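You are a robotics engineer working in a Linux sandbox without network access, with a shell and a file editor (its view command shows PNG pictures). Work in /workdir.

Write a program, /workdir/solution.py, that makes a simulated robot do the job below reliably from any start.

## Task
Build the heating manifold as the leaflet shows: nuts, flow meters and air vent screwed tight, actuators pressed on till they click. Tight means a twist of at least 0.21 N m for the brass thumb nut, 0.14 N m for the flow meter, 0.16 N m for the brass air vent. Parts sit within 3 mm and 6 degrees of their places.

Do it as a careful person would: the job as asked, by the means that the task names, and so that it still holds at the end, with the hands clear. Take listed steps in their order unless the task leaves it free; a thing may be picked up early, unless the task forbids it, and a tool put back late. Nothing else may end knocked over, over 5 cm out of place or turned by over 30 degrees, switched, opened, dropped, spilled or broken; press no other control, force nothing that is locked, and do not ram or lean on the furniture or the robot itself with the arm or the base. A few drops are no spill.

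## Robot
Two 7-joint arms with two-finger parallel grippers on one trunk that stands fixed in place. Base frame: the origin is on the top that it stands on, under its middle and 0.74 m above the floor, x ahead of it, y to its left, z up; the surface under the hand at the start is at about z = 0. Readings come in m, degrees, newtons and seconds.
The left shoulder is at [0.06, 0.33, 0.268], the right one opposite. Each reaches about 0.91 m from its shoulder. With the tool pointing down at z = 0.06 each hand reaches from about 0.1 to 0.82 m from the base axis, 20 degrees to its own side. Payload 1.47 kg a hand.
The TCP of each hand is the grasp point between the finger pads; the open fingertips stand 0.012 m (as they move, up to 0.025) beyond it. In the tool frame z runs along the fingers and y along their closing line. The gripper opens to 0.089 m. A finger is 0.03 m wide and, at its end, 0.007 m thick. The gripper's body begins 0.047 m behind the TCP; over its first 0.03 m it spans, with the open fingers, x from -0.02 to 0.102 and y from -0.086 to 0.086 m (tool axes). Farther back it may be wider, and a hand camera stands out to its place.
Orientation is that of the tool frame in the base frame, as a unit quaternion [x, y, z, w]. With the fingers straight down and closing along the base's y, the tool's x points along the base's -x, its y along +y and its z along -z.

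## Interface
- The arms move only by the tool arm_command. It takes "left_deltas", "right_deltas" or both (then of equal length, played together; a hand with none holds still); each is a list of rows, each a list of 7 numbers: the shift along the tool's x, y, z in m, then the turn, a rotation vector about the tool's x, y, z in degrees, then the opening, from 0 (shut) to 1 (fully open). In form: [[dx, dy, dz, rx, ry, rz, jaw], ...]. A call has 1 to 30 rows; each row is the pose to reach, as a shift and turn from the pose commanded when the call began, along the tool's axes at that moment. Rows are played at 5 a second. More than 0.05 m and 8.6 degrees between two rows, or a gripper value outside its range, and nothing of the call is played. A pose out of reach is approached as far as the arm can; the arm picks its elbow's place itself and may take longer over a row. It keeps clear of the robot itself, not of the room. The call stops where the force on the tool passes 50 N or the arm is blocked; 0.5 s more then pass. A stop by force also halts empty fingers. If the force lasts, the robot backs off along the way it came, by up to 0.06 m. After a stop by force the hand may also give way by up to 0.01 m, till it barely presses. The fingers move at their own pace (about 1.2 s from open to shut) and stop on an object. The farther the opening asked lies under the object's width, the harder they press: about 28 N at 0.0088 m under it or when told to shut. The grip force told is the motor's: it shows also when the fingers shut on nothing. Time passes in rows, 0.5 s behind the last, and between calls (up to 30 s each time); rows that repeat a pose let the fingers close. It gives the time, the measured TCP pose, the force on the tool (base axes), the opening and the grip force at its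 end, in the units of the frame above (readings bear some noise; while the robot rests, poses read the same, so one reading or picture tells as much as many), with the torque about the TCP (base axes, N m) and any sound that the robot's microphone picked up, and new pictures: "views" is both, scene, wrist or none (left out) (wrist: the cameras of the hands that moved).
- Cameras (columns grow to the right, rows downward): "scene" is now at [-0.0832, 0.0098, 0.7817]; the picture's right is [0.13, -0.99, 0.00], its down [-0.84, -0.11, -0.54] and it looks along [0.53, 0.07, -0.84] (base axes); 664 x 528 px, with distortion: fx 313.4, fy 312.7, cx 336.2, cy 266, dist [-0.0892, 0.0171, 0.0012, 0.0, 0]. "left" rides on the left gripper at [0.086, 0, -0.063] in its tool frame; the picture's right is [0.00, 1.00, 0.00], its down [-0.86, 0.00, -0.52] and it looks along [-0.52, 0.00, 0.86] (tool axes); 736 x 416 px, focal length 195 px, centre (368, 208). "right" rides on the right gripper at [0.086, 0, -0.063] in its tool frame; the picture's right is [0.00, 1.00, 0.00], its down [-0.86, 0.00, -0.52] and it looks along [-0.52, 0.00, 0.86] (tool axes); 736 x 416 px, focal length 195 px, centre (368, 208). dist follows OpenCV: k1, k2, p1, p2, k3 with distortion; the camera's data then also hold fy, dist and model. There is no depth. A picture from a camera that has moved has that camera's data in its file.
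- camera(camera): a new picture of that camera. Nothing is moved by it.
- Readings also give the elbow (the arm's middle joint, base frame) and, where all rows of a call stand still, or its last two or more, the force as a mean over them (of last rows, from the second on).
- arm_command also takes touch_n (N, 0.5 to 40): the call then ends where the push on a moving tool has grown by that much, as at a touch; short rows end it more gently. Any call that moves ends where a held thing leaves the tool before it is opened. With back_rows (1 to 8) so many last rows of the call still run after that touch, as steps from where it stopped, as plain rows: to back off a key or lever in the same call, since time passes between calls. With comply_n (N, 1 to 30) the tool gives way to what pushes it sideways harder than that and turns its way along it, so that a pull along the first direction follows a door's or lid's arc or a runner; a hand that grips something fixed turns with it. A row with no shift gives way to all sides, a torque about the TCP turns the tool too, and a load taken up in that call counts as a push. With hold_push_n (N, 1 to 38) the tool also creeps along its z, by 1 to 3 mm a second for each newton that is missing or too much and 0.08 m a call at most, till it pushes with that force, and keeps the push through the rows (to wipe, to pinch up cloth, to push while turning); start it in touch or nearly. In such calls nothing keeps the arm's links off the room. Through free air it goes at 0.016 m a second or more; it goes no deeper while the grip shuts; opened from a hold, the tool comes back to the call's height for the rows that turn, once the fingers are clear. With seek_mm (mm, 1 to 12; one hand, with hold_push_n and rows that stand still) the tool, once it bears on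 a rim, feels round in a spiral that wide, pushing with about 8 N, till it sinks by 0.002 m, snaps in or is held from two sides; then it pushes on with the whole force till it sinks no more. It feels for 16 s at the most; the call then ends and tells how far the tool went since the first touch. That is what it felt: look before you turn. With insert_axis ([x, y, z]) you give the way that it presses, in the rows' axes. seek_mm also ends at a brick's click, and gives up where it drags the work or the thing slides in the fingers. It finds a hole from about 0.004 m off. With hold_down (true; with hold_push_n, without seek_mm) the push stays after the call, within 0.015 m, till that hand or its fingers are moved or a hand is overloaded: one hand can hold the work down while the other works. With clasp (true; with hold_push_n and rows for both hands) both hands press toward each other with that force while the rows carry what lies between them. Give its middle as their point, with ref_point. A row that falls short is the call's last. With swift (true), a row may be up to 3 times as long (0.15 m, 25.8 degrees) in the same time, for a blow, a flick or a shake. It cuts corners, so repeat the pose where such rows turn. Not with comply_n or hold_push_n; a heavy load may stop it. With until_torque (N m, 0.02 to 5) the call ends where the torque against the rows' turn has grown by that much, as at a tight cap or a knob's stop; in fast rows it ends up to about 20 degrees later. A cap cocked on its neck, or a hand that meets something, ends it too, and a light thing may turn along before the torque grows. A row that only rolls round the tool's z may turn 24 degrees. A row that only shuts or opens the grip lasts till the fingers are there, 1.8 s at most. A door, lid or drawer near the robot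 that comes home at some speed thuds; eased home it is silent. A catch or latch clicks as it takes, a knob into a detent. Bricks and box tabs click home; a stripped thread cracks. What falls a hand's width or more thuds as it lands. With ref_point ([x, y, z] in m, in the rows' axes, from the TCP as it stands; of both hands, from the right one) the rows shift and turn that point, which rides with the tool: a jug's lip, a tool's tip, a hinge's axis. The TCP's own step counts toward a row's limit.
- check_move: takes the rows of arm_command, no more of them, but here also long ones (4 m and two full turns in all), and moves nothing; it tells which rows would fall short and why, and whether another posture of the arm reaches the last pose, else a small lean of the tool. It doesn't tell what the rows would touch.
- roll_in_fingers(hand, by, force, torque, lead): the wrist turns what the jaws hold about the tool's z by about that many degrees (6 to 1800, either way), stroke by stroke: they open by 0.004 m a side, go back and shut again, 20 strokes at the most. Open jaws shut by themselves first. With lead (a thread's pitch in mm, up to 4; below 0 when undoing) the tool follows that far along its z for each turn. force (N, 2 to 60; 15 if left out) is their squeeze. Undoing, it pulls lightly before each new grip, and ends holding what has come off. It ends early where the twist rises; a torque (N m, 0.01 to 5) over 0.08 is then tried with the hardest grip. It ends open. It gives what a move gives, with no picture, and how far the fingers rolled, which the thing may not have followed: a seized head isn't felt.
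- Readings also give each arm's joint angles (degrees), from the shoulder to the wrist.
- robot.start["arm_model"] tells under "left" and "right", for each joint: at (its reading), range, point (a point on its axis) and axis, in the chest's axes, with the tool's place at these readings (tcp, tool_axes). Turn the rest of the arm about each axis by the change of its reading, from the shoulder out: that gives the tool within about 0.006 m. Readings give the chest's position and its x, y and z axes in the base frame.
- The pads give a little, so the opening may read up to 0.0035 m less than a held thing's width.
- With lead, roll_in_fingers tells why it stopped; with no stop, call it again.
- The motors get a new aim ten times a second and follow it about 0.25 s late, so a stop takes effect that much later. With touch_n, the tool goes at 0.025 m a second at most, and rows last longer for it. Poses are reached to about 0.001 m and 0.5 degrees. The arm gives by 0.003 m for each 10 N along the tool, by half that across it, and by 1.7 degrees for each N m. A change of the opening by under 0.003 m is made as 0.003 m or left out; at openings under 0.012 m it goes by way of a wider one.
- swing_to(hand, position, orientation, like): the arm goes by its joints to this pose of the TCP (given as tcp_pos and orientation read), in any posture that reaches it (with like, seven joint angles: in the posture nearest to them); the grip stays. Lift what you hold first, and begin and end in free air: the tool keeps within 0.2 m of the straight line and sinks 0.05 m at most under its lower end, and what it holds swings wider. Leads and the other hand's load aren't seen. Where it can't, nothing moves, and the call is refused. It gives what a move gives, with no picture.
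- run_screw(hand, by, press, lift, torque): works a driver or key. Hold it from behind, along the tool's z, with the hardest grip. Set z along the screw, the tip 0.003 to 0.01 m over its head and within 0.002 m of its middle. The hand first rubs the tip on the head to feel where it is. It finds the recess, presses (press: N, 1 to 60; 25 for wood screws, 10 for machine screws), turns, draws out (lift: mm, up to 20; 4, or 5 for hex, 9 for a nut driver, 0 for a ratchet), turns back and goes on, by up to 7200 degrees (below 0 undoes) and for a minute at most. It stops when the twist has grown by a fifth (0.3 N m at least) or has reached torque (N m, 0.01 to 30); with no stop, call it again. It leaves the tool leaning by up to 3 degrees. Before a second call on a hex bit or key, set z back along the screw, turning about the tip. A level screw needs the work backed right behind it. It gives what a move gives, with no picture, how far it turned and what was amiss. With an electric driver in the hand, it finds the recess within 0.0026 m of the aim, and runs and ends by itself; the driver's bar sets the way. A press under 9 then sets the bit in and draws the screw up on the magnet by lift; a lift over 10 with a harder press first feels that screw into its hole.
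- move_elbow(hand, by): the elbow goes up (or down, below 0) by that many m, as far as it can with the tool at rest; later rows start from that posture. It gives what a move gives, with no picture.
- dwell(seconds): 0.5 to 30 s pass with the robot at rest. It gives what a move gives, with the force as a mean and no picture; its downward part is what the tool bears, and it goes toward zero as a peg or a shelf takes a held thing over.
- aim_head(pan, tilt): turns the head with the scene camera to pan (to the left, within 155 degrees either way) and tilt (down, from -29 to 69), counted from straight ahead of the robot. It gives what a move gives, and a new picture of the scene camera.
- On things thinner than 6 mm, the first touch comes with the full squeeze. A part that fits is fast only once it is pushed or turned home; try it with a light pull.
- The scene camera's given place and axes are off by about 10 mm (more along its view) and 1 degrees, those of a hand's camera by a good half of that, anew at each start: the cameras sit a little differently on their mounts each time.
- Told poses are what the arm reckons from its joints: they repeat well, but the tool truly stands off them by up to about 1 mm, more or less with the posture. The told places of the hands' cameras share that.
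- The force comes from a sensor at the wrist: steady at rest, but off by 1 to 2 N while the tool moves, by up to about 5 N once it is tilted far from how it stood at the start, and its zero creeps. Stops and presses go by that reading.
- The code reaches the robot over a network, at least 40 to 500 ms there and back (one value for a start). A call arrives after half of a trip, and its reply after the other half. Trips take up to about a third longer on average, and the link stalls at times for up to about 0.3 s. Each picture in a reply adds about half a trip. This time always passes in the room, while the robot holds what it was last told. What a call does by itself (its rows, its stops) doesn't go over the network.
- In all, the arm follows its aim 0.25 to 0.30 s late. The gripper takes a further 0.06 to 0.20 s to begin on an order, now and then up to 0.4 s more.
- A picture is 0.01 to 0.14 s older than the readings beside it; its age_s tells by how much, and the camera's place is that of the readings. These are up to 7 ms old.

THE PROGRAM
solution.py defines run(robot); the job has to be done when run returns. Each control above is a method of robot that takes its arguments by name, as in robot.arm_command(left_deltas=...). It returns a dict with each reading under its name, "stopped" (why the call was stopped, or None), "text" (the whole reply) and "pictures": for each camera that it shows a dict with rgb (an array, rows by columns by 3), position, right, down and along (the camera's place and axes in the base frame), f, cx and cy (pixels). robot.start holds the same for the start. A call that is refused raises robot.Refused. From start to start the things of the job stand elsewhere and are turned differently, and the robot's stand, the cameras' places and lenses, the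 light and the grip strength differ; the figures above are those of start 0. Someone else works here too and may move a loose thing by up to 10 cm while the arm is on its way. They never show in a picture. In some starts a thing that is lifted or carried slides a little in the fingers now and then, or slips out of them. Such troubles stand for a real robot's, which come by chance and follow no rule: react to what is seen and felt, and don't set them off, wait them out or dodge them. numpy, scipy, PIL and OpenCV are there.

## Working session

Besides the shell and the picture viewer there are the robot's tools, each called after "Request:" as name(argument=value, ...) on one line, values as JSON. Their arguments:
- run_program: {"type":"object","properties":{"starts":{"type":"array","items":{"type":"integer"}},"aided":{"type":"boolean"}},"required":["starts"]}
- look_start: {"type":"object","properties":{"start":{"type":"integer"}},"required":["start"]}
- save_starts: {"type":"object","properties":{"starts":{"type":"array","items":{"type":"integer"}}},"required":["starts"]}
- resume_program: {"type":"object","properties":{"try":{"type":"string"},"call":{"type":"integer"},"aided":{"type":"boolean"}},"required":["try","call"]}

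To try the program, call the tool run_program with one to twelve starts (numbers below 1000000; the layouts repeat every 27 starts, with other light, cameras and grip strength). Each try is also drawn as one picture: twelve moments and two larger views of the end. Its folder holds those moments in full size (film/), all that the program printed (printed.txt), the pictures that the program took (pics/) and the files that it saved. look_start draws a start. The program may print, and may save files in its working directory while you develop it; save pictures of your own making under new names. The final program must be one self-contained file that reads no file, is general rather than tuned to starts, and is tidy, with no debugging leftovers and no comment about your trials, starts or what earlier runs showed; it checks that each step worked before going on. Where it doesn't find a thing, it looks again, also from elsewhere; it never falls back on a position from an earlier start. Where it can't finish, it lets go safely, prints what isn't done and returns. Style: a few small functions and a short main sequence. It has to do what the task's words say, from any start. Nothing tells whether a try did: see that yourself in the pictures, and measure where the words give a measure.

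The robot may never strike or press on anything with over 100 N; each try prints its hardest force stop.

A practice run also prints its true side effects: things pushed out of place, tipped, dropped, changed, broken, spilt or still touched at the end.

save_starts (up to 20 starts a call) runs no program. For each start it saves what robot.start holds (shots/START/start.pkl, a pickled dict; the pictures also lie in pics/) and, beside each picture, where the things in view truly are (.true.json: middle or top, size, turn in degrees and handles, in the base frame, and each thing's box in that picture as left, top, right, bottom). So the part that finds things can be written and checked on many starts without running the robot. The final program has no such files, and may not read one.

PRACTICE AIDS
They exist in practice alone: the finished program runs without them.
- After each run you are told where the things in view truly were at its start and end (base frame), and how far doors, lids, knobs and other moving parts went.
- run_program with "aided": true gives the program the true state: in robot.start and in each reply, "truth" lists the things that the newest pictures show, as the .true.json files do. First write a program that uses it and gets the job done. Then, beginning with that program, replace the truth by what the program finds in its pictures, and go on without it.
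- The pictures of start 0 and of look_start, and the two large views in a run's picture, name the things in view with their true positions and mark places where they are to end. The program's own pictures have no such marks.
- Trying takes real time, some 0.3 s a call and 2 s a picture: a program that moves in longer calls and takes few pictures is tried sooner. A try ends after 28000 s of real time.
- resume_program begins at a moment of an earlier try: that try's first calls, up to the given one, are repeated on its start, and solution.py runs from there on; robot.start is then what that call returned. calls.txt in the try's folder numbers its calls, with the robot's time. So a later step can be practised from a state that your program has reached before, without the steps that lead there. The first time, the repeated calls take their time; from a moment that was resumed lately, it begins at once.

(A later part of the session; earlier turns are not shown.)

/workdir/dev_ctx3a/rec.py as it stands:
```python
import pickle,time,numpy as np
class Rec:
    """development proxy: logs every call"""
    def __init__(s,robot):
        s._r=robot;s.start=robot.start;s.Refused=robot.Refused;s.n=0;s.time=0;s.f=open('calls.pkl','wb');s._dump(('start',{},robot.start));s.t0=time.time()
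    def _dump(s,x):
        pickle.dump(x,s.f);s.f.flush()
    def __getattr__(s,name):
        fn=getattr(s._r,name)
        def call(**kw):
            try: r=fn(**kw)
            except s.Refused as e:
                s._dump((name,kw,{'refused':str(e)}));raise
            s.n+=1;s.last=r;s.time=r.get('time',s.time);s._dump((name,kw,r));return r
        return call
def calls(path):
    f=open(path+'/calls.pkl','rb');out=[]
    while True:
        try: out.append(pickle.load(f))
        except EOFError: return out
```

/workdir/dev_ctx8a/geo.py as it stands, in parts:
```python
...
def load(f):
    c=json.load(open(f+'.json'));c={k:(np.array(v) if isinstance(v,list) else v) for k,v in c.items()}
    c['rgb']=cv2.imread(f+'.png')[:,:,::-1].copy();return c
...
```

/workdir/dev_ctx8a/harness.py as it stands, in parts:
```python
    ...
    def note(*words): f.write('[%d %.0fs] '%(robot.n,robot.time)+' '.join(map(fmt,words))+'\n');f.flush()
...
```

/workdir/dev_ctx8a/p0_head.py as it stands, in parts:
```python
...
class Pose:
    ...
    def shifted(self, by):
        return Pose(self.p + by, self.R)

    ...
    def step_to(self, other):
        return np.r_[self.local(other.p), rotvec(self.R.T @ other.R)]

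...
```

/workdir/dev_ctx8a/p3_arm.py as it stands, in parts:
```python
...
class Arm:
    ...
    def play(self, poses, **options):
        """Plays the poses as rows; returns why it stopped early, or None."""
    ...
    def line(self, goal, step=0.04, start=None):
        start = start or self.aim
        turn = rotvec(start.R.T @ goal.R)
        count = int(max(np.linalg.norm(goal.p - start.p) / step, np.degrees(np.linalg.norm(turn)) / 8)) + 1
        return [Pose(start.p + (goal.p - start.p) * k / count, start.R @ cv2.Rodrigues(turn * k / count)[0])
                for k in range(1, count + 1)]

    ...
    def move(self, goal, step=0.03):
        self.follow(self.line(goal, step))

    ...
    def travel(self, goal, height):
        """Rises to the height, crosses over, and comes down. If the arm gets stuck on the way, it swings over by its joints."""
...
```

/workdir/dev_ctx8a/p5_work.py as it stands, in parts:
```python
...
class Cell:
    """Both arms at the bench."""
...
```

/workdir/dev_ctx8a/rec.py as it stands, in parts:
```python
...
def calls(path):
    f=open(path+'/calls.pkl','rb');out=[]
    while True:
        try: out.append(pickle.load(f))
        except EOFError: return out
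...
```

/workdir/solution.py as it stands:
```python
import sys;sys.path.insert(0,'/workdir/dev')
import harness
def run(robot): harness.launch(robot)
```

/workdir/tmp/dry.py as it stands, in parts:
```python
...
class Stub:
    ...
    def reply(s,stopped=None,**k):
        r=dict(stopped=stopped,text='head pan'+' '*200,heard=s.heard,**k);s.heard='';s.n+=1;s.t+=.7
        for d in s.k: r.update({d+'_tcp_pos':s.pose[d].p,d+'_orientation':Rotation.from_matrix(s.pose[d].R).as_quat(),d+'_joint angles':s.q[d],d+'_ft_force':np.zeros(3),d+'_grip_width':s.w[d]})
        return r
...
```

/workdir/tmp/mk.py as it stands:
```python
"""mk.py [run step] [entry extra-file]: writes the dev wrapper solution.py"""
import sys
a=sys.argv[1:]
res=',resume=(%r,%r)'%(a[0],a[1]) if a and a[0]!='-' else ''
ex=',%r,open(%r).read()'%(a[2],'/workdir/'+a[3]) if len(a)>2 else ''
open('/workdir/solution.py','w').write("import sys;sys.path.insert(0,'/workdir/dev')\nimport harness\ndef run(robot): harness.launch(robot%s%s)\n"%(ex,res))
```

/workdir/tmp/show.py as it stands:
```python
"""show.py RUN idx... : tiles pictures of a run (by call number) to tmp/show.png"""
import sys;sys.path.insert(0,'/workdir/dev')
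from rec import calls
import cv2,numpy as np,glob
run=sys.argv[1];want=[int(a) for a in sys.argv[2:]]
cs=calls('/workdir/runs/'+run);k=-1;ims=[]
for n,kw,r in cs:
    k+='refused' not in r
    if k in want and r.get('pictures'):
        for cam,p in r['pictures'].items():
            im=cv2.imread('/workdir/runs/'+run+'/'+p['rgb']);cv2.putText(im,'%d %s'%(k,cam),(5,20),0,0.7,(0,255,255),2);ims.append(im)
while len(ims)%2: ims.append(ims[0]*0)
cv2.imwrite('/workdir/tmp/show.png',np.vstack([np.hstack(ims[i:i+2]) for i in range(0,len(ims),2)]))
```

```bash
cd /workdir; awk -F'[][ ]' '$2>=680 && $2<=925' runs/025_start167/notes.txt | grep -v "=== " | cut -c1-170 | awk 'NR<=32 || NR>=88'
```

```text
[681 2036s] track [0.07,0.06] -0.166 base [408.9,51.4] [0.41,0.5] [1.11,0.32] [1.92,0.44]
[681 2036s] inspect vent(453,177,113|0){-0.3,-0.0,0.6|0} [0.09,-0.25,-0.6] [0.0,-0.0,-0.0] [1.55,0.46]
[684 2105s] roll [453.1,176.7,139.0] fingers rolled: 940.0 | strokes: 6
[685 2131s] roll [453.2,177.1,138.5] fingers rolled: 113.0 | strokes: 3 | stopped: the twist at the wrist rose to the torque asked for
[686 2143s] roll [453.1,177.1,138.5] fingers rolled: 1.0 | strokes: 2 | stopped: the twist at the wrist rose to the torque asked for
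[693 2155s] take actuator(503,-425,28|8) right tilt 8 cost 9 fits 1 spare 16
[699 2167s] hold actuator(497,-425,95|8) 0.167 0.305 41.6
[703 2175s] hold actuator(363,101,134|0) 0.537 0.211 41.3
[703 2175s] track [0.1,-0.05] 0.211 base [409.2,51.5] [0.47,0.45] [1.46,0.47] [1.73,0.52]
[705 2178s] poke [-0.2,-5.0] 15.9 [-0.9,-4.4] [0.3,0.4,1.0]
[707 2181s] poke [0.0,0.0] 15.5 [1.11,-0.05] [0.2,0.2,1.2]
[709 2184s] poke [1.5,0.0] 15.4 [0.81,0.05] [0.8,0.7,1.1]
[711 2187s] poke [-1.5,0.0] 15.8 [-0.89,0.05] [0.1,0.2,1.1]
[713 2190s] poke [0.0,1.5] 15.9 [-0.59,1.05] [0.4,0.4,1.2]
[715 2193s] poke [-0.0,-1.5] 15.6 [0.51,-0.25] [0.1,0.2,0.8]
[718 2196s] hold actuator(363,102,135|0) 0.567 0.215 41.3
[718 2196s] track [-0.05,0.11] -0.0268 base [409.1,51.6] [0.43,0.43] [1.48,0.47] [1.78,0.51]
[720 2199s] poke [-0.2,-5.0] 15.5 [-0.1,-4.9] [0.3,0.3,1.2]
[722 2202s] poke [0.0,0.0] 15.7 [-0.04,0.34] [0.1,0.1,0.9]
[724 2205s] poke [1.06,1.06] 15.4 [0.86,1.14] [0.3,0.4,1.0]
[726 2208s] poke [-1.06,-1.06] 15.7 [-0.74,-1.16] [0.4,0.7,0.9]
[728 2211s] poke [-1.06,1.06] 15.6 [-1.44,1.14] [0.5,0.1,1.3]
[730 2214s] poke [1.06,-1.06] 15.4 [1.16,-1.16] [0.5,1.0,1.0]
[732 2217s] poke [0.0,0.0] 15.4 [0.26,-0.06] [-0.1,0.1,1.2]
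[733 2234s] sought 14.2 [5.0,-3.1] 
[733 2234s] TROUBLE the actuator did not slide onto its seat
[740 2249s] laid down actuator(243,-51,35|0)
[744 2254s] take actuator(244,-51,35|10) right tilt 10 cost 11 fits 1 spare 16
[750 2266s] hold actuator(240,-46,103|10) 0.0656 0.168 42.3
[753 2270s] hold actuator(364,102,135|0) 0.556 0.2 42.3
[753 2270s] track [0.5,-0.07] 0.0655 base [409.7,51.6] [0.47,0.4] [1.46,0.47] [1.8,0.48]
[755 2274s] poke [0.1,-5.0] 12.9 [-0.0,-5.1] [0.5,0.3,0.6]
[878 2508s] poke [-1.06,1.06] 11.4 [-0.2,1.79] [0.4,0.1,0.7]
[880 2511s] poke [1.06,-1.06] 11 [0.8,-0.91] [0.3,0.0,1.2]
[882 2514s] poke [0.0,0.0] 11.1 [-0.1,-0.51] [0.7,0.7,0.9]
[883 2532s] sought 11.1 [-0.9,4.9] 
[883 2532s] TROUBLE the actuator did not slide onto its seat
[890 2546s] laid down actuator(243,-51,35|0)
[924 2627s] found actuator(367,-168,30|90){1.3,0.1,0.3|0} actuator(568,-342,30|90) red thermometer(502,-268,24|0){0.6,-0.5,0.6|0} blue thermometer(351,-394,11|53){-0.3,-0
```

```bash
cd /workdir; python3 tmp/show.py 025_start167 691 693 699 703 742 744; sed -n 3p runs/025_start167/notes.txt | grep -o "actuator([^)]*)[^ ]*"; awk -F'[][ ]' '$2>=924 && $2<=1110' runs/025_start167/notes.txt | grep -v "=== \|track\|poke\|press" | cut -c1-330
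```

```text
actuator(367,-168,29|90){1.1,-0.3,0.8|0}
actuator(569,-342,30|90)
actuator(503,-426,25|0)
[924 2627s] found actuator(367,-168,30|90){1.3,0.1,0.3|0} actuator(568,-342,30|90) red thermometer(502,-268,24|0){0.6,-0.5,0.6|0} blue thermometer(351,-394,11|53){-0.3,-0.1,0.8|1} {'actuator': 1}
[931 2659s] take actuator(368,-168,30|90){0.4,0.2,0.2|0} right tilt 0 cost 95 fits 0 spare 16
[937 2674s] hold actuator(367,-168,98|90){0.3,-0.0,-0.0|0} 1.47 0.366 41.3
[945 2694s] hold actuator(269,-1,121|45){-0.4,-0.2,0.4|0} 1.53 0.397 41.3
[945 2694s] pass actuator(270,-1,120|45){-0.8,0.0,0.6|0} -> actuator(269,-1,119|44){-0.5,0.1,2.3|1} [1.62,0.52]
[953 2711s] hold actuator(269,-2,117|44){-0.4,1.0,2.5|1} 1.36 0.402 42
[957 2717s] hold actuator(363,102,134|0){-0.5,-0.8,1.8|0} 1.78 0.439 42
[971 2738s] inspect actuator(364,101,106|0){-0.3,0.6,1.6|0} [0.4,0.1,-2.1] [-0.0,0.0,-0.0] [1.97,0.55]
[987 2777s] take actuator(569,-343,30|90) right tilt 0 cost 95 fits 0 spare 16
[993 2790s] hold actuator(568,-343,98|90) 1.56 0.407 41.6
[1001 2808s] hold actuator(270,0,160|45) 1.56 0.434 41.6
[1001 2808s] pass actuator(270,0,160|45) -> actuator(270,0,158|45) [1.65,0.51]
[1009 2825s] hold actuator(270,-1,158|44) 1.73 0.391 41.6
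[1013 2831s] hold actuator(364,51,134|0) 1.79 0.452 41.6
[1027 2852s] inspect actuator(364,51,106|0) [0.6,-0.2,-2.1] [0.0,0.0,0.0] [1.91,0.53]
[1040 2884s] take actuator(242,-55,35|126) right tilt 12 cost 126 fits 0 spare 16
[1048 2904s] hold actuator(247,-62,102|126) 0.819 0.0686 42
[1057 2926s] hold actuator(270,0,137|57){-0.8,-0.6,-16.7|-12} 0.985 0.0598 42 SLID [-7.0,-0.0,16.6] 0.605
[1057 2926s] pass actuator(270,8,125|57){-0.8,-8.6,-4.7|-12} -> actuator(270,3,122|57){-0.7,-4.5,-1.6|-12} [1.15,0.11]
[1059 2930s] short 7.32 width 58.4 42
[1059 2930s] TROUBLE the fingers did not close on the actuator
[1071 2957s] laid down actuator(243,-26,30|90)
[1075 2963s] gone actuator(243,-26,30|90) [0.66,0.08]
[1075 2963s] TROUBLE no actuator was found that can be taken
[1088 2984s] take actuator(244,-10,35|180) right tilt 0 cost 151 fits 0 spare 16
[1094 2997s] hold actuator(243,-9,103|180) 1.41 0.438 41.3
[1103 3020s] hold actuator(269,-7,182|90) 1.6 0.427 41.3
[1103 3020s] pass actuator(270,-7,182|90) -> actuator(270,-9,181|88) [1.52,0.44]
```

View /workdir/tmp/show.png

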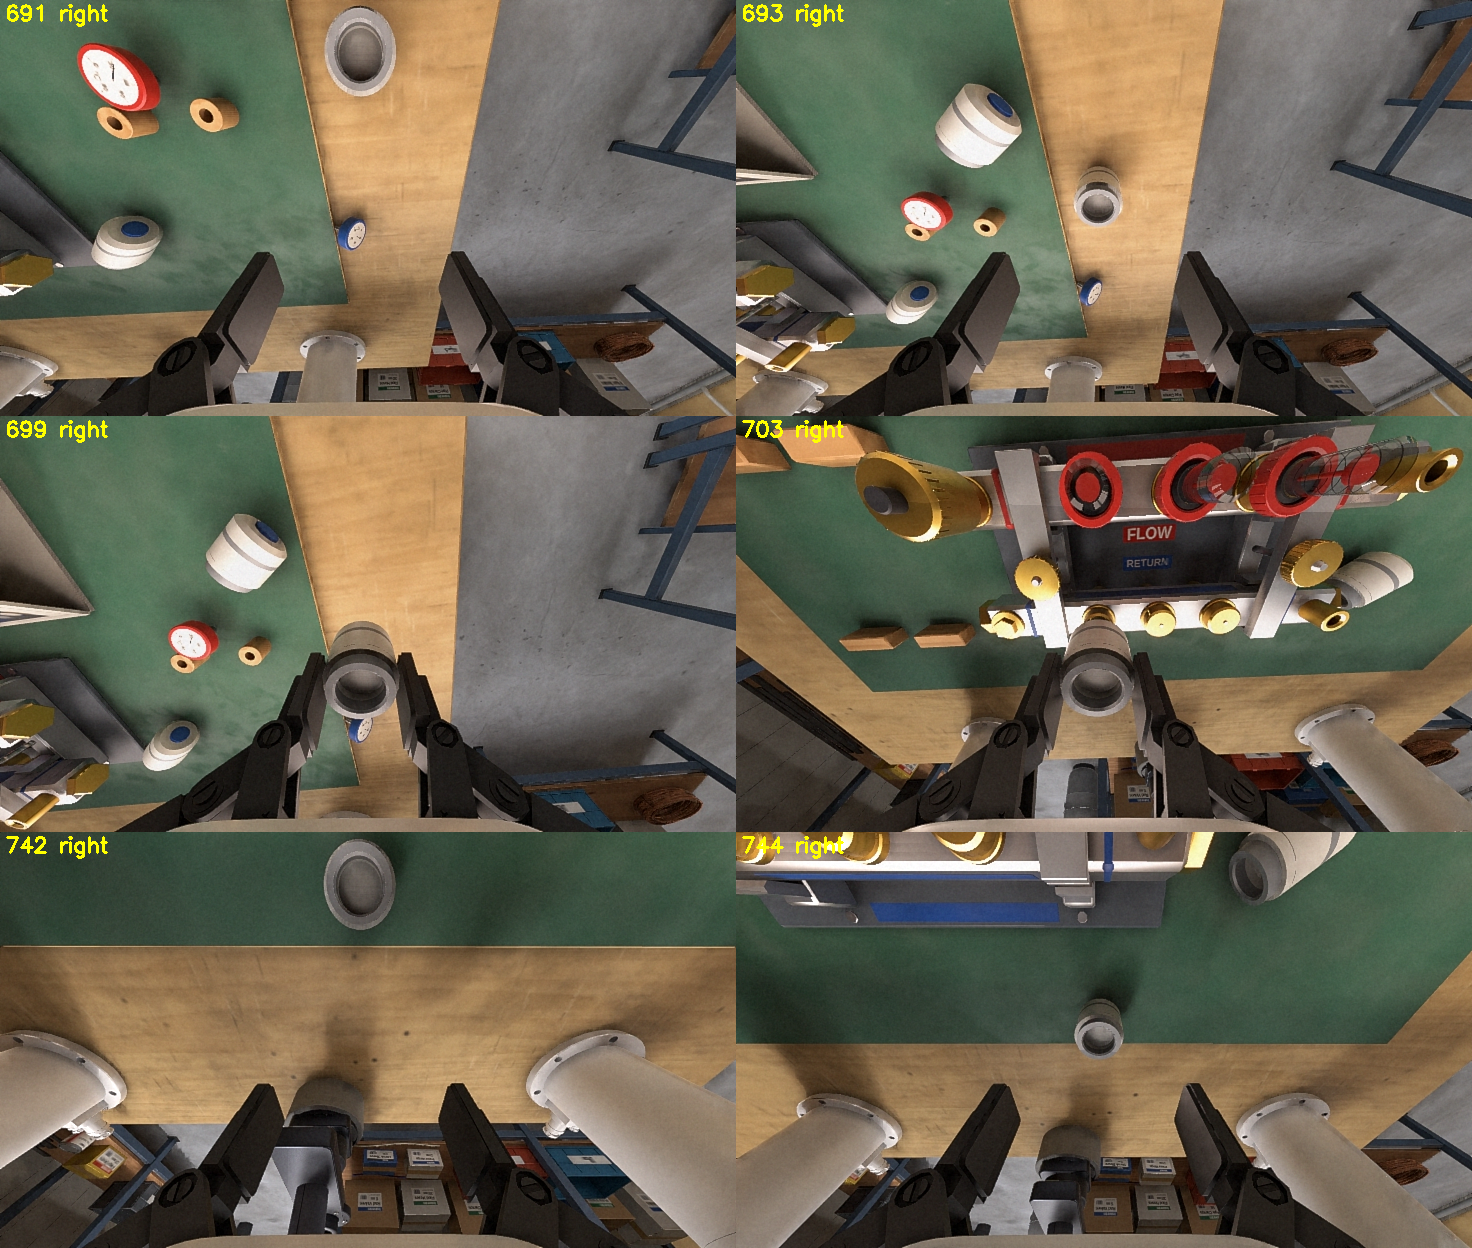

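```bash
cd /workdir; awk -F'[][ ]' '$2>=170 && $2<=350' runs/025_start179/notes.txt | grep -v "=== " | cut -c1-190
```

```text
[171 402s] track [1.87,1.06] -0.213 base [409.0,1.1] [0.96,0.63] [1.55,0.48] [1.51,0.37]
[171 402s] inspect strap(409,88,79|0){-0.3,-1.4,1.3|0} [0.98,-0.8,-1.28] [0.08,-0.43,-0.61] [1.99,0.55]
[177 416s] track [-1.12,-0.92] 0.22 base [407.6,0.2] [0.98,0.54] [1.52,0.43] [1.6,0.4]
[177 416s] inspect strap(410,-86,79|1){-0.6,-1.7,0.7|-1} [1.02,1.45,-0.67] [0.15,-0.48,-0.27] [1.99,0.57]
[184 435s] take nut(318,-187,16|0){0.6,-0.3,0.0|0} right tilt 0 cost 7 fits 1 spare 16
[190 451s] TROUBLE the nut slipped
[200 471s] STUCK right [265.5,-194.6,137.2] [-99.7,-23.5,142.7,121.6,-3.9,101.2,-2.8] for [319.5,-187.0,127.0]
[209 490s] take nut(320,-186,16|0){-1.3,0.0,0.0|0} right tilt 0 cost 1 fits 1 spare 16
[215 502s] hold nut(320,-187,84|0){0.1,-0.4,-0.5|1} 1.52 0.241 28.1
[219 508s] hold nut(407,88,128|0){0.3,-0.6,-0.2|1} 1.64 0.225 28.1
[219 508s] track [0.73,-0.81] -0.662 base [407.3,-0.6] [0.57,0.04] [1.35,0.13] [0.63,0.17]
[221 511s] poke [0.0,0.0] 17.4 [-0.36,0.52] [-0.7,-0.1,0.1]
[223 515s] poke [1.5,0.0] 5.47 [2.4,-0.9] [-0.3,-0.6,0.2]
[229 522s] track [1.4,-0.1] 0.219 base [409.0,-0.7] [0.63,0.19] [1.29,0.21] [0.96,0.26]
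[229 522s] inspect nut(409,87,98|0){0.9,-1.1,1.9|0} [0.38,-0.17,-1.9] [0.0,0.0,0.0] [1.57,0.34]
[232 590s] roll [409.9,86.1,119.9]  | stops so far: 1, the hardest at 54 N | fingers rolled: 910.0 | strokes: 6
[233 652s] roll [410.4,86.7,117.3]  | stops so far: 1, the hardest at 54 N | fingers rolled: 910.0 | strokes: 6
[234 698s] roll [409.8,85.9,116.5]  | stops so far: 1, the hardest at 54 N | fingers rolled: 363.0 | strokes: 5 | stopped: the twist at the wrist rose to
[235 716s] roll [410.2,85.8,116.0]  | stops so far: 1, the hardest at 54 N | fingers rolled: 90.0 | strokes: 3 | stopped: the twist at the wrist rose to 
[243 732s] take nut(281,357,16|0){-0.4,0.4,0.1|0} left tilt 12 cost 29 fits 1 spare 16
[249 743s] hold nut(289,356,82|0){-0.4,0.6,0.7|0} 1.15 0.481 27.6
[253 750s] hold nut(408,-89,127|0){-0.4,0.0,0.7|0} 1.68 0.515 27.6
[253 750s] track [0.12,-1.39] -0.158 base [409.4,-2.1] [0.39,0.17] [0.95,0.13] [0.7,0.16]
[255 754s] poke [0.0,0.0] 16.9 [-0.17,-0.48] [0.5,0.0,-1.2]
[257 757s] poke [1.5,0.0] 16.5 [1.53,-0.28] [0.0,0.0,0.2]
[259 760s] poke [-1.5,0.0] 16 [-1.47,0.52] [-0.1,0.1,0.0]
[261 764s] poke [0.0,1.5] 16.4 [0.63,1.12] [0.1,0.0,0.1]
[263 767s] poke [-0.0,-1.5] 16.3 [-0.47,-1.38] [-0.3,-0.1,0.4]
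[266 770s] hold nut(409,-90,127|0){0.1,0.2,0.8|6} 1.46 0.275 27.3
[266 770s] track [-0.03,-0.45] -0.123 base [409.5,-2.5] [0.46,0.17] [0.95,0.12] [0.68,0.16]
[268 773s] poke [0.0,0.0] 16.2 [0.46,0.27] [0.1,-0.1,0.3]
[270 776s] poke [1.06,1.06] 16.3 [1.56,0.97] [0.1,-0.2,0.2]
[272 780s] poke [-1.06,-1.06] 16 [-1.54,-1.33] [0.2,0.3,0.4]
[274 783s] poke [-1.06,1.06] 16 [-0.84,1.57] [0.1,0.1,0.1]
[276 786s] poke [1.06,-1.06] 15.9 [0.86,-1.53] [0.2,0.0,0.4]
[278 789s] poke [0.0,0.0] 15.9 [-0.44,0.47] [-0.2,-0.4,0.1]
[279 794s] sought 4.34 [6.9,0.8]  | stops so far: 1, the hardest at 54 N | stopped in row 10 (left hand): it sank and bears again, or is held from 
[285 802s] track [0.67,0.16] -0.281 base [410.6,-2.4] [0.63,0.26] [1.14,0.26] [0.79,0.22]
[285 802s] inspect nut(410,-91,99|0){5.7,0.5,0.6|0} [0.22,-0.14,-0.58] [0.0,0.0,-0.0] [1.1,0.11]
[285 802s] TROUBLE the nut does not sit on its seat
[299 829s] take nut(416,-89,99|0){-0.2,-1.4,1.1|0} right tilt 0 cost 1 fits 1 spare 16
[305 841s] hold nut(416,-88,167|0){0.0,-0.1,0.9|0} 1.62 0.509 27.3
[308 844s] hold nut(410,-90,128|0){-0.4,-0.1,0.7|0} 1.53 0.503 27.3
[308 844s] track [1.4,1.72] 0.884 base [410.7,-0.6] [0.68,0.25] [1.46,0.24] [1.0,0.19]
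[310 848s] poke [0.0,0.0] 16.6 [-0.01,0.14] [-1.0,0.0,1.0]
[312 851s] poke [1.5,0.0] 16.3 [2.1,0.4] [-1.1,-0.2,0.6]
[314 854s] poke [-1.5,0.0] 16.1 [-1.21,-0.26] [-0.6,0.2,0.5]
[316 857s] poke [0.0,1.5] 16.3 [-0.81,1.54] [-1.1,0.2,1.1]
[318 860s] poke [-0.0,-1.5] 16.1 [0.49,-1.86] [-0.4,0.4,0.5]
[321 862s] hold nut(411,-88,128|0){-0.1,-0.8,0.7|1} 1.39 0.322 27.3
[321 862s] track [1.01,0.59] 0.403 base [411.1,-0.1] [0.69,0.28] [1.5,0.32] [1.05,0.21]
[323 866s] poke [0.0,0.0] 16.1 [-0.22,0.14] [-1.0,-0.1,0.9]
[325 869s] poke [1.06,1.06] 16 [1.68,0.84] [-1.2,-0.1,0.9]
[327 872s] poke [-1.06,-1.06] 16.1 [-1.12,-0.76] [-0.4,0.2,0.6]
[329 875s] poke [-1.06,1.06] 16.1 [-1.22,0.94] [-0.7,0.1,0.7]
[331 878s] poke [1.06,-1.06] 15.8 [0.78,-0.96] [-0.4,0.2,0.9]
[333 881s] poke [0.0,0.0] 15.9 [-0.02,0.04] [-1.2,0.0,1.1]
[334 887s] sought 3.91 [3.4,-1.7]  | stops so far: 1, the hardest at 54 N | stopped in row 10 (right hand): it sank and bears again, or is held from
[340 894s] track [1.8,-0.11] 0.73 base [411.7,-0.2] [0.71,0.47] [1.49,0.4] [1.15,0.31]
[340 894s] inspect nut(415,-88,99|0){0.9,-1.8,1.2|0} [0.75,-0.07,-1.16] [0.0,0.0,0.0] [1.81,0.46]
[343 964s] roll [416.2,-89.8,119.8]  | stops so far: 1, the hardest at 54 N | fingers rolled: 1020.0 | strokes: 7
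[344 1026s] roll [415.7,-89.7,117.1]  | stops so far: 1, the hardest at 54 N | fingers rolled: 900.0 | strokes: 6
[345 1062s] roll [415.9,-89.7,116.8]  | stops so far: 1, the hardest at 54 N | fingers rolled: 258.0 | strokes: 4 | stopped: the twist at the wrist rose to
[346 1074s] roll [416.0,-89.6,116.6]  | stops so far: 1, the hardest at 54 N | fingers rolled: 1.0 | strokes: 2 | stopped: the twist at the wrist rose to t
```

```bash
cd /workdir; awk -F'[][ ]' '$2>=560 && $2<=578' runs/025_start165/notes.txt | cut -c1-200; python3 tmp/cl.py 025_start165 560 582 | cut -c1-420
```

```text
[560 1670s] track [0.15,0.08] -0.0476 base [358.1,49.6] [0.65,0.55] [1.3,0.43] [0.67,0.27]
[560 1670s] inspect collar(403,49,101|0){0.2,0.2,0.8|0} [0.54,-0.29,-0.8] [-0.0,0.0,-0.0] [1.96,0.59]
[564 1680s] track [0.21,-0.65] 0.0624 base [358.2,48.9] [0.58,0.58] [1.3,0.45] [1.75,0.37]
[564 1680s] inspect collar(403,-1,101|0){-0.1,0.5,1.3|0} [0.21,0.11,-1.27] [-0.0,-0.0,0.0] [1.94,0.6]
[564 1680s] === step 12
[569 1694s] take vent(35,-94,15|90){-0.4,0.2,1.1|0} left tilt 12 cost 133 fits 0 spare 16
[575 1708s] hold vent(34,-103,82|90){-0.4,1.1,1.4|0} 1.34 0.387 30.4
[576 1710s] STUCK left [36.0,-89.6,171.1] [-49.3,-2.4,142.9,122.9,0.1,65.0,-5.3] for [270.0,18.4,140.1]
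[577 1710s] TROUBLE swing_to was refused: it found no way there; nothing moved
560 came camera=left 
561 arm_ left_de=20 [352.9, -87.4, 202.4] tilt0 F [0.8, 0.0, 0.4] w88.8 j [-78, -14, 130, 110, 12, 62, 106] 
562 came camera=left 
563 arm_ left_de=19 [403.2, -0.1, 202.4] tilt0 F [0.8, -0.3, 0.4] w88.8 j [-77, -6, 119, 118, 6, 60, 100] 
564 came camera=left 
565 arm_ left_de=21 [300.3, -55.0, 179.9] tilt0 F [1.0, -0.2, 0.1] w88.8 j [-69, 0, 127, 125, 0, 55, -40] 
566 arm_ left_de=8 [120.8, -55.3, 114.8] tilt0 F [0.9, -0.2, 0.3] w88.8 j [-62, 6, 143, 143, -6, 42, -13] 
567 came camera=left 
568 arm_ left_de=23 [34.7, -94.1, 114.9] tilt0 F [1.1, -0.2, 0.3] w88.8 j [-52, -1, 146, 136, 1, 43, -5] 
569 came camera=left 
570 arm_ left_de=21 [35.5, -92.9, 82.7] tilt12 F [1.1, -0.2, 0.3] w46.4 j [-57, -14, 150, 125, 8, 55, -10] 
571 arm_ left_de=15 touch_n=7 [37.5, -81.5, 29.0] tilt12 F [0.9, 0.0, 0.3] w46.4 j [-57, -20, 151, 130, 12, 46, -13] 
572 arm_ left_de=1 [37.5, -81.4, 29.1] tilt12 F [1.1, -0.3, 0.2] w30.4 j [-57, -20, 151, 130, 12, 46, -13] 
573 arm_ left_de=4 [36.8, -81.1, 36.6] tilt12 F [0.9, -0.2, -0.8] w30.4 j [-56, -19, 150, 130, 12, 47, -12] 
574 arm_ left_de=4 [36.1, -89.2, 96.3] tilt12 F [1.0, -0.3, -0.9] w30.4 j [-53, -12, 146, 126, 7, 56, -9] 
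575 came camera=left 
576 arm_ left_de=24 [36.0, -89.6, 171.1] tilt10 F [1.0, -0.2, -0.5] w30.4 j [-49, -2, 143, 123, 0, 65, -5] 
577 arm_ left_de=7 [36.1, -89.8, 171.0] tilt10 F [1.0, -0.3, -0.6] w30.4 j [-49, -2, 143, 123, 0, 65, -5] 
577 swin hand=left positio=[0.3, 0.02, 0.26] like=[40.69, -34.16, -0.95, 155.2, 54.94, 40.9, -87.68] orienta=[0.65, -0.65, 0.27, 0.27] it found no way there; nothing moved
580 arm_ left_de=6 [36.1, -89.8, 171.0] tilt10 F [1.1, -0.3, -0.5] w30.4 j [-49, -2, 143, 123, 0, 65, -5] 
581 arm_ left_de=20 [36.1, -89.8, 171.0] tilt10 F [1.1, -0.3, -0.6] w30.4 j [-49, -2, 143, 123, 0, 65, -5] 
```

```bash
cd /workdir; cat > tmp/txt.py <<'E'
import sys;sys.path.insert(0,'/workdir/dev')
from rec import calls
import numpy as np
cs=calls('/workdir/runs/'+sys.argv[1]);k=-1
for n,kw,r in cs:
    k+='refused' not in r
    if str(k) in sys.argv[2:] and 'text' in r:
        t=r['text'];print(k,n,{a:np.round(b,3).tolist() for a,b in r.items() if 'elbow' in a},t[t.index('head pan'):][:900] if 'head pan' in t else t[:300])
E
python3 tmp/txt.py 025_start165 568 571 576 577 581;  python3 tmp/cl.py 025_start179 178 208 | cut -c1-330; grep "take vent" runs/024_start144/notes.txt
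```

```text
568 arm_command {'left_elbow': [0.052, 0.272, 0.56], 'right_elbow': [-0.185, -0.33, 0.437]} head pan, tilt: [6.8, 64.4]
571 arm_command {'left_elbow': [0.004, 0.196, 0.528], 'right_elbow': [-0.185, -0.33, 0.437]} head pan, tilt: [6.8, 64.4]
576 arm_command {'left_elbow': [0.049, 0.268, 0.559], 'right_elbow': [-0.185, -0.33, 0.437]} head pan, tilt: [6.8, 64.4]
577 arm_command {'left_elbow': [0.049, 0.268, 0.559], 'right_elbow': [-0.185, -0.33, 0.437]} head pan, tilt: [6.8, 64.4]
581 arm_command {'left_elbow': [0.049, 0.268, 0.559], 'right_elbow': [-0.185, -0.33, 0.437]} head pan, tilt: [6.8, 64.4]
178 arm_ right_d=20 [300.7, -271.7, 142.2] tilt0 F [-0.8, 0.3, -0.3] w88.9 j [-121, 55, 135, 164, -39, 67, 40] 
179 arm_ right_d=3 [276.9, -271.7, 116.1] tilt0 F [-0.6, 0.7, -0.2] w88.9 j [-125, 58, 134, 170, -42, 65, 41] 
180 came camera=right 
181 move hand=right by=0.2 [277.0, -271.6, 116.5] tilt0 F [-0.5, 0.4, -0.4] w88.9 j [-159, 45, 174, 173, -6, 52, 13] 
182 arm_ right_d=29 [317.4, -186.2, 135.4] tilt0 F [-0.8, 0.2, -0.4] w88.9 j [-115, 33, 143, 158, -24, 52, 42] 
183 arm_ right_d=2 [317.8, -186.7, 116.5] tilt0 F [-0.6, 0.3, -0.1] w88.9 j [-114, 30, 141, 160, -25, 48, 42] 
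184 came camera=right 
185 move hand=right by=0.2 [317.9, -186.5, 116.6] tilt0 F [-0.4, 0.3, -0.2] w88.9 j [-120, 28, 147, 160, -21, 47, 39] 
186 arm_ right_d=21 [318.8, -186.4, 93.5] tilt0 F [-0.9, 0.3, -0.1] w44.5 j [-114, 26, 139, 161, -26, 42, 32] 
187 arm_ right_d=15 touch_n=7 [319.1, -187.0, 38.7] tilt0 F [-0.6, 0.3, -0.1] w44.5 j [-107, 12, 131, 164, -22, 26, 29] 
188 arm_ right_d=1 [319.1, -186.9, 38.7] tilt0 F [-0.7, 0.4, 0.2] w28.1 j [-107, 12, 131, 164, -22, 26, 29] 
189 arm_ right_d=4 [318.5, -187.2, 45.9] tilt0 F [-0.7, 0.3, -0.7] w28.1 j [-108, 15, 132, 164, -24, 28, 30] 
190 arm_ right_d=4 [319.5, -187.0, 106.8] tilt0 F [-0.6, 0.4, -0.4] w17.2 j [-114, 29, 140, 161, -26, 45, 33]  stopped in row 4 (right hand): the held thing left the tool; the commanded pose is now the measured one
193 arm_ right_d=1 [319.1, -187.0, 107.2] tilt0 F [-0.7, 0.2, -0.3] w29.1 j [-114, 29, 140, 160, -26, 45, 33] 
194 arm_ right_d=3 [319.2, -187.0, 147.3] tilt0 F [-0.6, 0.5, -0.6] w29.1 j [-114, 36, 143, 157, -26, 55, 34] 
195 move hand=right by=0.2 [319.0, -187.0, 146.8] tilt0 F [-0.6, 0.3, -0.1] w29.1 j [-135, 30, 164, 158, -11, 51, 22] 
196 arm_ right_d=25 [222.9, -212.9, 147.0] tilt0 F [-0.5, 0.1, -0.6] w88.4 j [-112, 65, 147, 171, -31, 73, 48] 
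197 arm_ right_d=2 [222.2, -213.0, 126.5] tilt0 F [-0.7, 0.4, -0.3] w88.4 j [-114, 64, 144, 174, -34, 69, 48] 
198 came camera=right 
199 move hand=right by=0.2 [223.0, -212.6, 126.7] tilt0 F [-0.5, 0.2, 0.0] w88.4 j [-133, 56, 167, 175, -12, 61, 30] 
200 arm_ right_d=30 [265.5, -194.6, 137.2] tilt64 F [0.9, -1.3, 0.4] w88.4 j [-100, -24, 143, 122, -4, 101, -3]  stops so far: 1, the hardest at 54 N stopped in row 18 (right hand): the force on the tool passed its limit at 54 N (the readings are from after the stop); the commanded pose is now the measured one
201 arm_ right_d=7 [263.3, -193.0, 196.3] tilt64 F [-0.6, 0.3, -0.4] w88.4 j [-98, -16, 141, 119, -6, 110, 0]  stops so far: 1, the hardest at 54 N
202 swin hand=right positio=[0.32, -0.19, 0.21] like=[28.82, -34.08, 0.03, 150.57, 0.02, 63.51, 13.84] orienta=[0.99, 0.13, 0.0, 0.0] [319.2, -186.6, 209.9] tilt0 F [-0.6, 0.3, -0.4] w88.4 j [29, -34, 0, 151, 0, 64, 14]  stops so far: 1, the hardest at 54 N
203 arm_ right_d=5 [319.6, -187.6, 127.2] tilt0 F [-0.6, 0.5, -0.4] w88.4 j [28, -26, 0, 160, 0, 46, 14]  stops so far: 1, the hardest at 54 N
204 came camera=right 
205 arm_ right_d=21 [351.4, -90.8, 142.7] tilt0 F [-0.7, 0.2, -0.2] w88.4 j [10, -12, 29, 143, 8, 48, 142]  stops so far: 1, the hardest at 54 N
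206 arm_ right_d=2 [350.6, -90.1, 137.2] tilt0 F [-0.8, 0.1, -0.4] w88.4 j [10, -12, 29, 144, 8, 47, 142]  stops so far: 1, the hardest at 54 N
207 came camera=right 
208 arm_ right_d=6 [318.7, -185.1, 115.7] tilt0 F [-0.7, 0.0, 0.1] w88.4 j [11, -25, 20, 160, 12, 44, 129]  stops so far: 1, the hardest at 54 N
[523 1605s] take vent(121,58,15|90){0.4,-0.2,1.0|0} left tilt 0 cost 95 fits 0 spare 16
```

```bash
cd /workdir; ls runs/025_start165/film | tail -20 | tr '\n' ' '; python3 - <<'E'
import pickle,numpy as np
s=pickle.load(open('/workdir/shots/3/start.pkl','rb'))
for d in('left','right'):
    m=s['arm_model'][d];print(d,np.round(m['range']).tolist(),np.round(m['at']).tolist(),np.round(m['axis'],2).tolist()[0])
E
```

```text
00_0s.png 01_47s.png 02_90s.png 03_136s.png 04_232s.png 05_329s.png 06_409s.png 07_623s.png 08_970s.png 09_1295s.png 10_1525s.png 11_1765s.png left [[-175.0, 175.0], [-116.0, 118.0], [-175.0, 175.0], [-3.0, 181.0], [-175.0, 175.0], [-95.0, 178.0], [-175.0, 175.0]] [27.0, 2.0, 7.0, 115.0, -0.0, 64.0, -146.0] [0.0, 0.0, -1.0]
right [[-175.0, 175.0], [-116.0, 118.0], [-175.0, 175.0], [-3.0, 181.0], [-175.0, 175.0], [-95.0, 178.0], [-175.0, 175.0]] [105.0, -44.0, -85.0, 109.0, -45.0, 80.0, -148.0] [0.0, 0.0, 1.0]
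```

View /workdir/runs/025_start165/film.png

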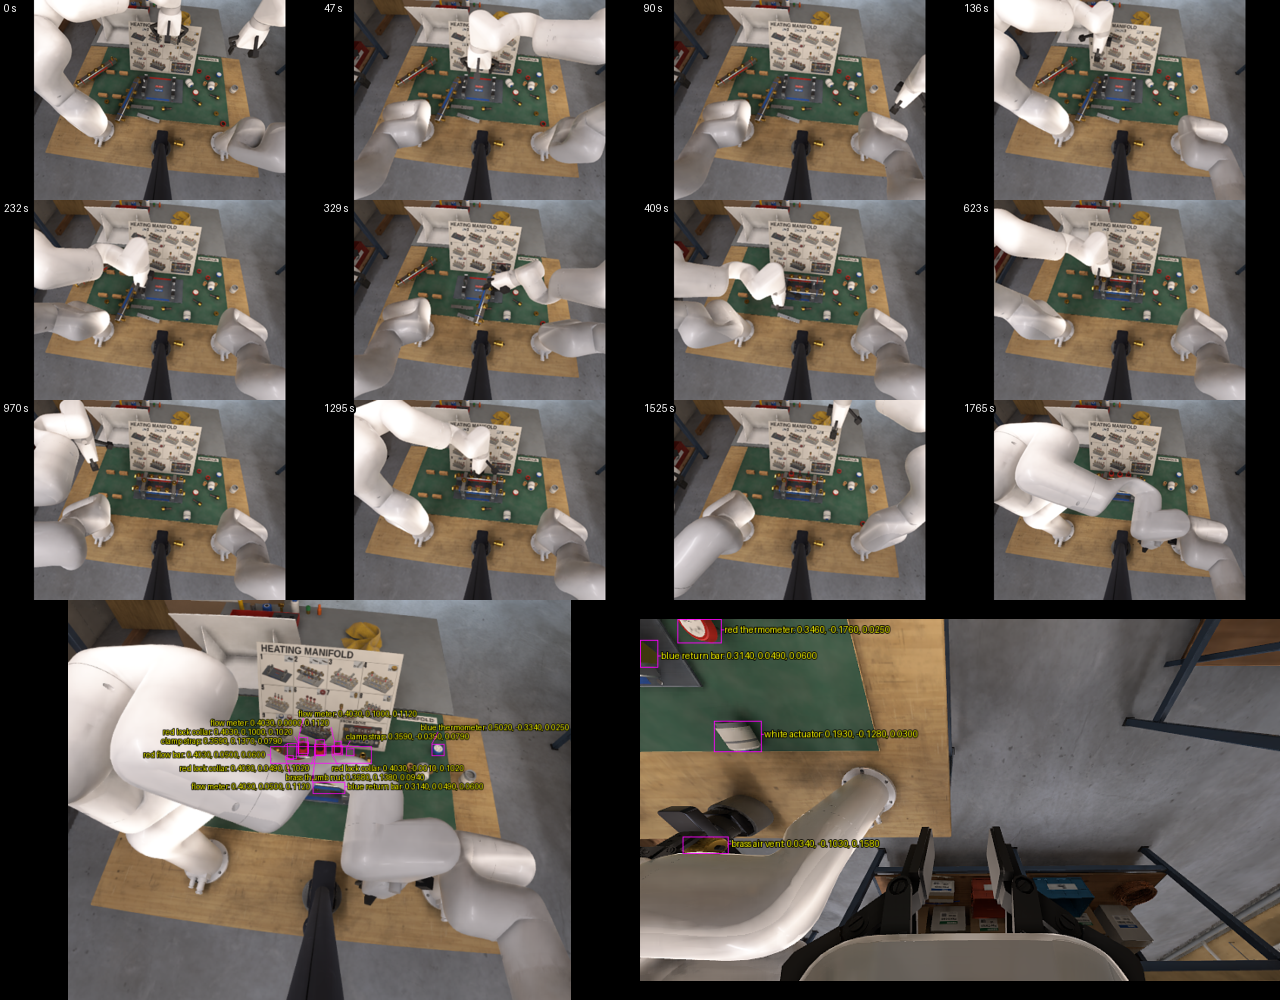

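```bash
cd /workdir; python3 - <<'E'
import sys;sys.path.insert(0,'/workdir/dev')
from rec import calls
cs=calls('/workdir/runs/025_start165');k=-1
for n,kw,r in cs:
    k+='refused' not in r
    if k in (568,574,576) and 'text' in r: print(k,r['left_orientation'],r['left_tcp_pos'],r['right_joint angles'])
E
ls tmp/*prob* ; grep -n "check_move" -r tmp/*.py | head -5; awk -F'[][ ]' '$2>=555 && $2<=600' runs/025_start188/notes.txt | cut -c1-200;  sed -n 3p runs/025_start188/notes.txt | grep -o "vent([^)]*)[^ ]*"
```

```text
568 [-0.657, 0.754, -0.001, -0.001] [0.0347, -0.0941, 0.1149] [-6.7, -63.7, -33.4, 141.1, -29.8, 97.2, -27.0]
574 [-0.658, 0.746, 0.068, 0.078] [0.0361, -0.0892, 0.0963] [-6.7, -63.7, -33.4, 141.1, -29.8, 97.2, -27.0]
576 [-0.649, 0.756, 0.053, 0.068] [0.036, -0.0896, 0.1711] [-6.7, -63.7, -33.4, 141.1, -29.8, 97.2, -27.0]
tmp/probe.py
tmp/probe.py:21:                    r = robot.check_move(**{arm.side + "_deltas": rows})
[557 1626s] track [-0.07,-0.05] -0.066 base [358.0,-0.3] [0.41,0.52] [1.04,0.47] [1.75,0.39]
[557 1626s] inspect collar(403,-49,102|0){0.9,0.5,-0.0|180} [0.01,0.03,0.02] [-0.0,-0.0,0.0] [1.92,0.6]
[557 1626s] === step 12
[563 1642s] gone vent(-23,71,22|91) [-0.47,0.07]
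[563 1642s] TROUBLE no vent was found that can be taken
[572 1655s] STUCK left [5.2,88.4,180.7] [120.8,-46.5,-17.0,161.2,-13.6,64.7,-105.6] for [383.7,-16.9,175.0]
```

```bash
cd /workdir; awk -F'[][ ]' '$2>=560 && $2<=660' runs/025_start188/notes.txt | cut -c1-420 | head -12; sed -n 3p runs/025_start188/notes.txt | cut -c1-1000; cat > tmp/probe2.py <<'E'


def probe(robot):
    cell = Cell(robot)
    left, right = cell.arms
    right.travel(right.home, 0.3)
    R = Rotation.from_quat([-0.658, 0.746, 0.068, 0.078]).as_matrix()
    left.travel(Pose([0.3, -0.055, 0.18], R), 0.3)
    left.move(Pose([0.12, -0.055, 0.115], R))
    def check(poses):
        rows = [[*s[:3].tolist(), *np.degrees(s[3:]).tolist(), 1.0] for s in (left.aim.step_to(p) for p in poses)]
        return robot.check_move(left_deltas=rows)
    left.move(Pose([0.036, -0.089, 0.10], R))
    note(left.joints)
    r = check([Pose([0.036, -0.089, z], R) for z in np.arange(0.12, 0.3, 0.02)])
    note(list(r), r["text"])
    for x in (0.06, 0.09, 0.12, 0.15, 0.2):
        r = check([Pose([x, -0.089, 0.1], R)] + [Pose([x, -0.089, z], R) for z in np.arange(0.12, 0.32, 0.02)])
        note(x, r["text"][:400])
    note(left.play(left.line(Pose([0.036, -0.089, 0.24], R))), left.pose.p / MM, left.joints, left.reply["text"][-300:])
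    for way in (X, Y, -Y, -Z, Z):
        note(way, check([left.aim.shifted(0.03 * way)])["text"][:300])
    note(left.play(left.line(left.aim.shifted(0.1 * X))), left.pose.p / MM, left.joints)
E
python3 tmp/mk.py - - probe tmp/probe2.py
```

```text
[563 1642s] gone vent(-23,71,22|91) [-0.47,0.07]
[563 1642s] TROUBLE no vent was found that can be taken
[572 1655s] STUCK left [5.2,88.4,180.7] [120.8,-46.5,-17.0,161.2,-13.6,64.7,-105.6] for [383.7,-16.9,175.0]
[616 1748s] found actuator(354,-215,33|0){-0.7,0.2,1.8|0} actuator(381,-396,30|90){-0.7,-0.5,0.3|0} actuator(501,-259,29|90){-0.9,1.1,0.6|0} blue thermometer(432,-418,24|0){-0.1,-0.2,0.6|0} red thermometer(164,-360,24|0){-0.7,-0.2,1.1|0} vent(370,-566,15|90){-0.6,-0.2,1.0|0} {}
[616 1748s] === step 12
[622 1773s] take vent(370,-566,15|90){-0.9,0.0,1.0|0} right tilt 0 cost 95 fits 0 spare 16
[628 1783s] hold vent(370,-566,83|90){-0.8,0.1,0.5|0} 1.52 0.337 30.3
[636 1801s] hold vent(271,1,141|45){-0.4,-0.7,-0.1|0} 1.6 0.395 30.3
[636 1801s] pass vent(271,0,140|45){0.1,-0.4,0.6|0} -> vent(271,0,141|44){-0.2,-0.4,0.3|1} [1.55,0.37]
[644 1816s] hold vent(271,1,139|44){1.2,-0.8,0.6|1} 1.46 0.263 30.3
[649 1823s] hold vent(402,129,137|0){0.7,-0.2,-0.6|1} 1.59 0.269 30.3
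[649 1823s] track [-1.2,2.0] -0.0583 base [356.7,1.7] [1.29,0.22] [0.55,0.31] [0.6,0.24]
[56 140s] found blue bar(358,246,50|0){0.4,-0.8,1.2|0} red bar(387,396,47|8){-0.4,1.6,1.4|-4} strap(143,31,12|11){-0.1,0.3,-0.2|-7} actuator(381,-396,30|90){-0.7,-0.4,0.2|0} strap(166,-145,13|4){-0.2,-0.6,0.2|1} actuator(353,-215,33|0){-0.2,0.1,2.0|0} actuator(501,-259,29|90){-1.0,1.0,0.6|0} blue thermometer(432,-418,24|0){-0.0,-0.2,0.6|0} red thermometer(164,-360,24|0){-0.9,0.0,0.8|0} collar(201,-239,15|0){-0.4,-1.0,0.6|0} collar(167,-439,10|23){0.1,0.1,1.5|0} collar(150,-244,11|24){-1.0,-0.7,1.3|0} nut(398,-282,16|0){-0.3,-0.0,-0.1|0} nut(152,144,9|48){-0.9,-0.5,2.5|-2} meter(339,-279,19|97){-0.5,-0.1,0.5|0} meter(264,-407,20|97){0.3,0.3,0.5|0} meter(253,-302,20|97){0.6,0.1,0.4|0} {'vent': 1}
```

Request:
run_program(starts=[165], aided=true)

```text
start 165: the program ran to its end; ended at 22 s after 21 calls; force stops 0; side effects: none; picture: runs/026_start165/film.png
truly, at the start (base frame, m): red flow bar middle [0.421, 0.463, 0.047], turned -40.0 degrees; blue return bar middle [0.259, 0.222, 0.03], turned 167.0 degrees; clamp strap middle [0.218, 0.133, 0.017], turned 0.0 degrees; clamp strap middle [0.159, 0.089, 0.014], turned 168.0 degrees; red lock collar middle [0.169, -0.339, 0.016], turned 171.0 degrees; red lock collar middle [0.481, -0.264, 0.016], turned 36.0 degrees; red lock collar middle [0.528, -0.206, 0.016], turned 38.0 degrees; red thermometer middle [0.346, -0.176, 0.025], turned -86.0 degrees; blue thermometer middle [0.502, -0.334, 0.025], turned -39.0 degrees; brass thumb nut middle [0.231, 0.351, 0.016], turned 91.0 degrees; brass thumb nut middle [0.227, -0.302, 0.016], turned 98.0 degrees; flow meter middle [0.226, -0.012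, 0.02], turned -140.0 degrees; flow meter middle [0.29, -0.187, 0.02], turned 115.0 degrees; flow meter middle [0.341, -0.296, 0.02], turned 128.0 degrees; brass air vent middle [0.035, -0.094, 0.016], turned 173.0 degrees; white actuator middle [0.413, -0.138, 0.03], turned 123.0 degrees
truly, at the end (base frame, m): red flow bar middle [0.421, 0.463, 0.047], turned -40.0 degrees; blue return bar middle [0.259, 0.222, 0.03], turned 167.0 degrees; clamp strap middle [0.218, 0.133, 0.017], turned 0.0 degrees; clamp strap middle [0.159, 0.089, 0.014], turned 168.0 degrees; red lock collar middle [0.169, -0.339, 0.016], turned 171.0 degrees; red lock collar middle [0.481, -0.264, 0.016], turned 36.0 degrees; red lock collar middle [0.528, -0.206, 0.016], turned 38.0 degrees; red thermometer middle [0.346, -0.176, 0.025], turned -86.0 degrees; blue thermometer middle [0.502, -0.334, 0.025], turned -39.0 degrees; brass thumb nut middle [0.231, 0.351, 0.016], turned 91.0 degrees; brass thumb nut middle [0.227, -0.302, 0.016], turned 98.0 degrees; flow meter middle [0.226, -0.012, 0.02], turned -140.0 degrees; flow meter middle [0.29, -0.187, 0.02], turned 115.0 degrees; flow meter middle [0.341, -0.296, 0.02], turned 128.0 degrees; brass air vent middle [0.035, -0.094, 0.016], turned 173.0 degrees; white actuator middle [0.413, -0.138, 0.03], turned 123.0 degrees
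```

```bash
cd /workdir; cat runs/026_start165/notes.txt | cut -c1-900
```

```text
[8 19s] [56.8,12.2,37.9,125.7,-9.6,56.9,3.9]
[9 19s] ['stopped', 'text', 'left hand would fall short', 'truth', 'pictures'] left hand would fall short: row 5, 6, 7, 8, 9 (row 5: the arm would meet the other arm; short by 0.021 m and 0.0 degrees; no clear posture reaches the last pose from here; it does with the tool turned by [-15.0, 2.0, 0.0] degrees about the base axes)
[10 19s] 0.06 left hand would fall short: row 5, 6, 7, 8, 9, 10, 11 (row 5: the arm would meet the other arm; short by 0.01 m and 0.0 degrees; no clear posture reaches the last pose from here; it does with the tool turned by [-12.0, -9.0, -2.0] degrees about the base axes)
[11 19s] 0.09 left hand would fall short: row 5, 6, 7, 8, 9, 10, 11 (row 5: the arm would meet the other arm; short by 0.017 m and 0.0 degrees; another posture of the arm reaches the last pose)
[12 19s] 0.12 left hand would fall short: row 5, 6, 7, 8, 9, 10, 11 (row 5: the arm would meet the other arm; short by 0.015 m and 0.0 degrees; another posture of the arm reaches the last pose)
[13 19s] 0.15 every row is in reach
[14 19s] 0.2 every row is in reach
[15 21s] it fell short [36.5,-88.9,178.9] [54.9,3.5,39.4,120.4,-3.1,68.7,-1.2] 0 | right_joint angles: [-16.0, -58.9, -29.6, 141.9, -25.0, 93.1, -33.7] | right_elbow: [-0.1659, -0.292, 0.459] | left joints allow a turn about the tool's z of: [170.0, 0.0] | chest position: [0.0002, -0.0, 0.2678] | chest axes: [[1.0, 0.0, 0.0], [0.0, 1.0, 0.0], [0.0, 0.0, 1.0]] | head pan, tilt: [6.8, 64.4]
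[16 21s] [1.0,0.0,0.0] left hand would fall short: row 1 (row 1: the arm would meet the other arm; short by 0.03 m and 0.0 degrees; no clear posture reaches the last pose from here; it does with the tool turned by [-2.0, -15.0, -3.0] degrees about the base axes)
[17 21s] [0.0,1.0,0.0] every row is in reach
[18 21s] [-0.0,-1.0,-0.0] left hand would fall short: row 1 (row 1: the arm would meet the other arm; short by 0.03 m and 0.0 degrees; no clear posture reaches the last pose from here; it does with the tool turned by [-4.0, -29.0, -6.0] degrees about the base axes)
[19 21s] [-0.0,-0.0,-1.0] every row is in reach
[20 21s] [0.0,0.0,1.0] left hand would fall short: row 1 (row 1: the arm would meet the other arm; short by 0.03 m and 0.0 degrees; no clear posture reaches the last pose from here; it does with the tool turned by [-30.0, 4.0, 0.0] degrees about the base axes)
[21 22s] it fell short [36.4,-89.0,178.8] [54.9,3.6,39.4,120.3,-3.1,68.8,-1.2]
[21 22s] end real 16 cpu 1
```

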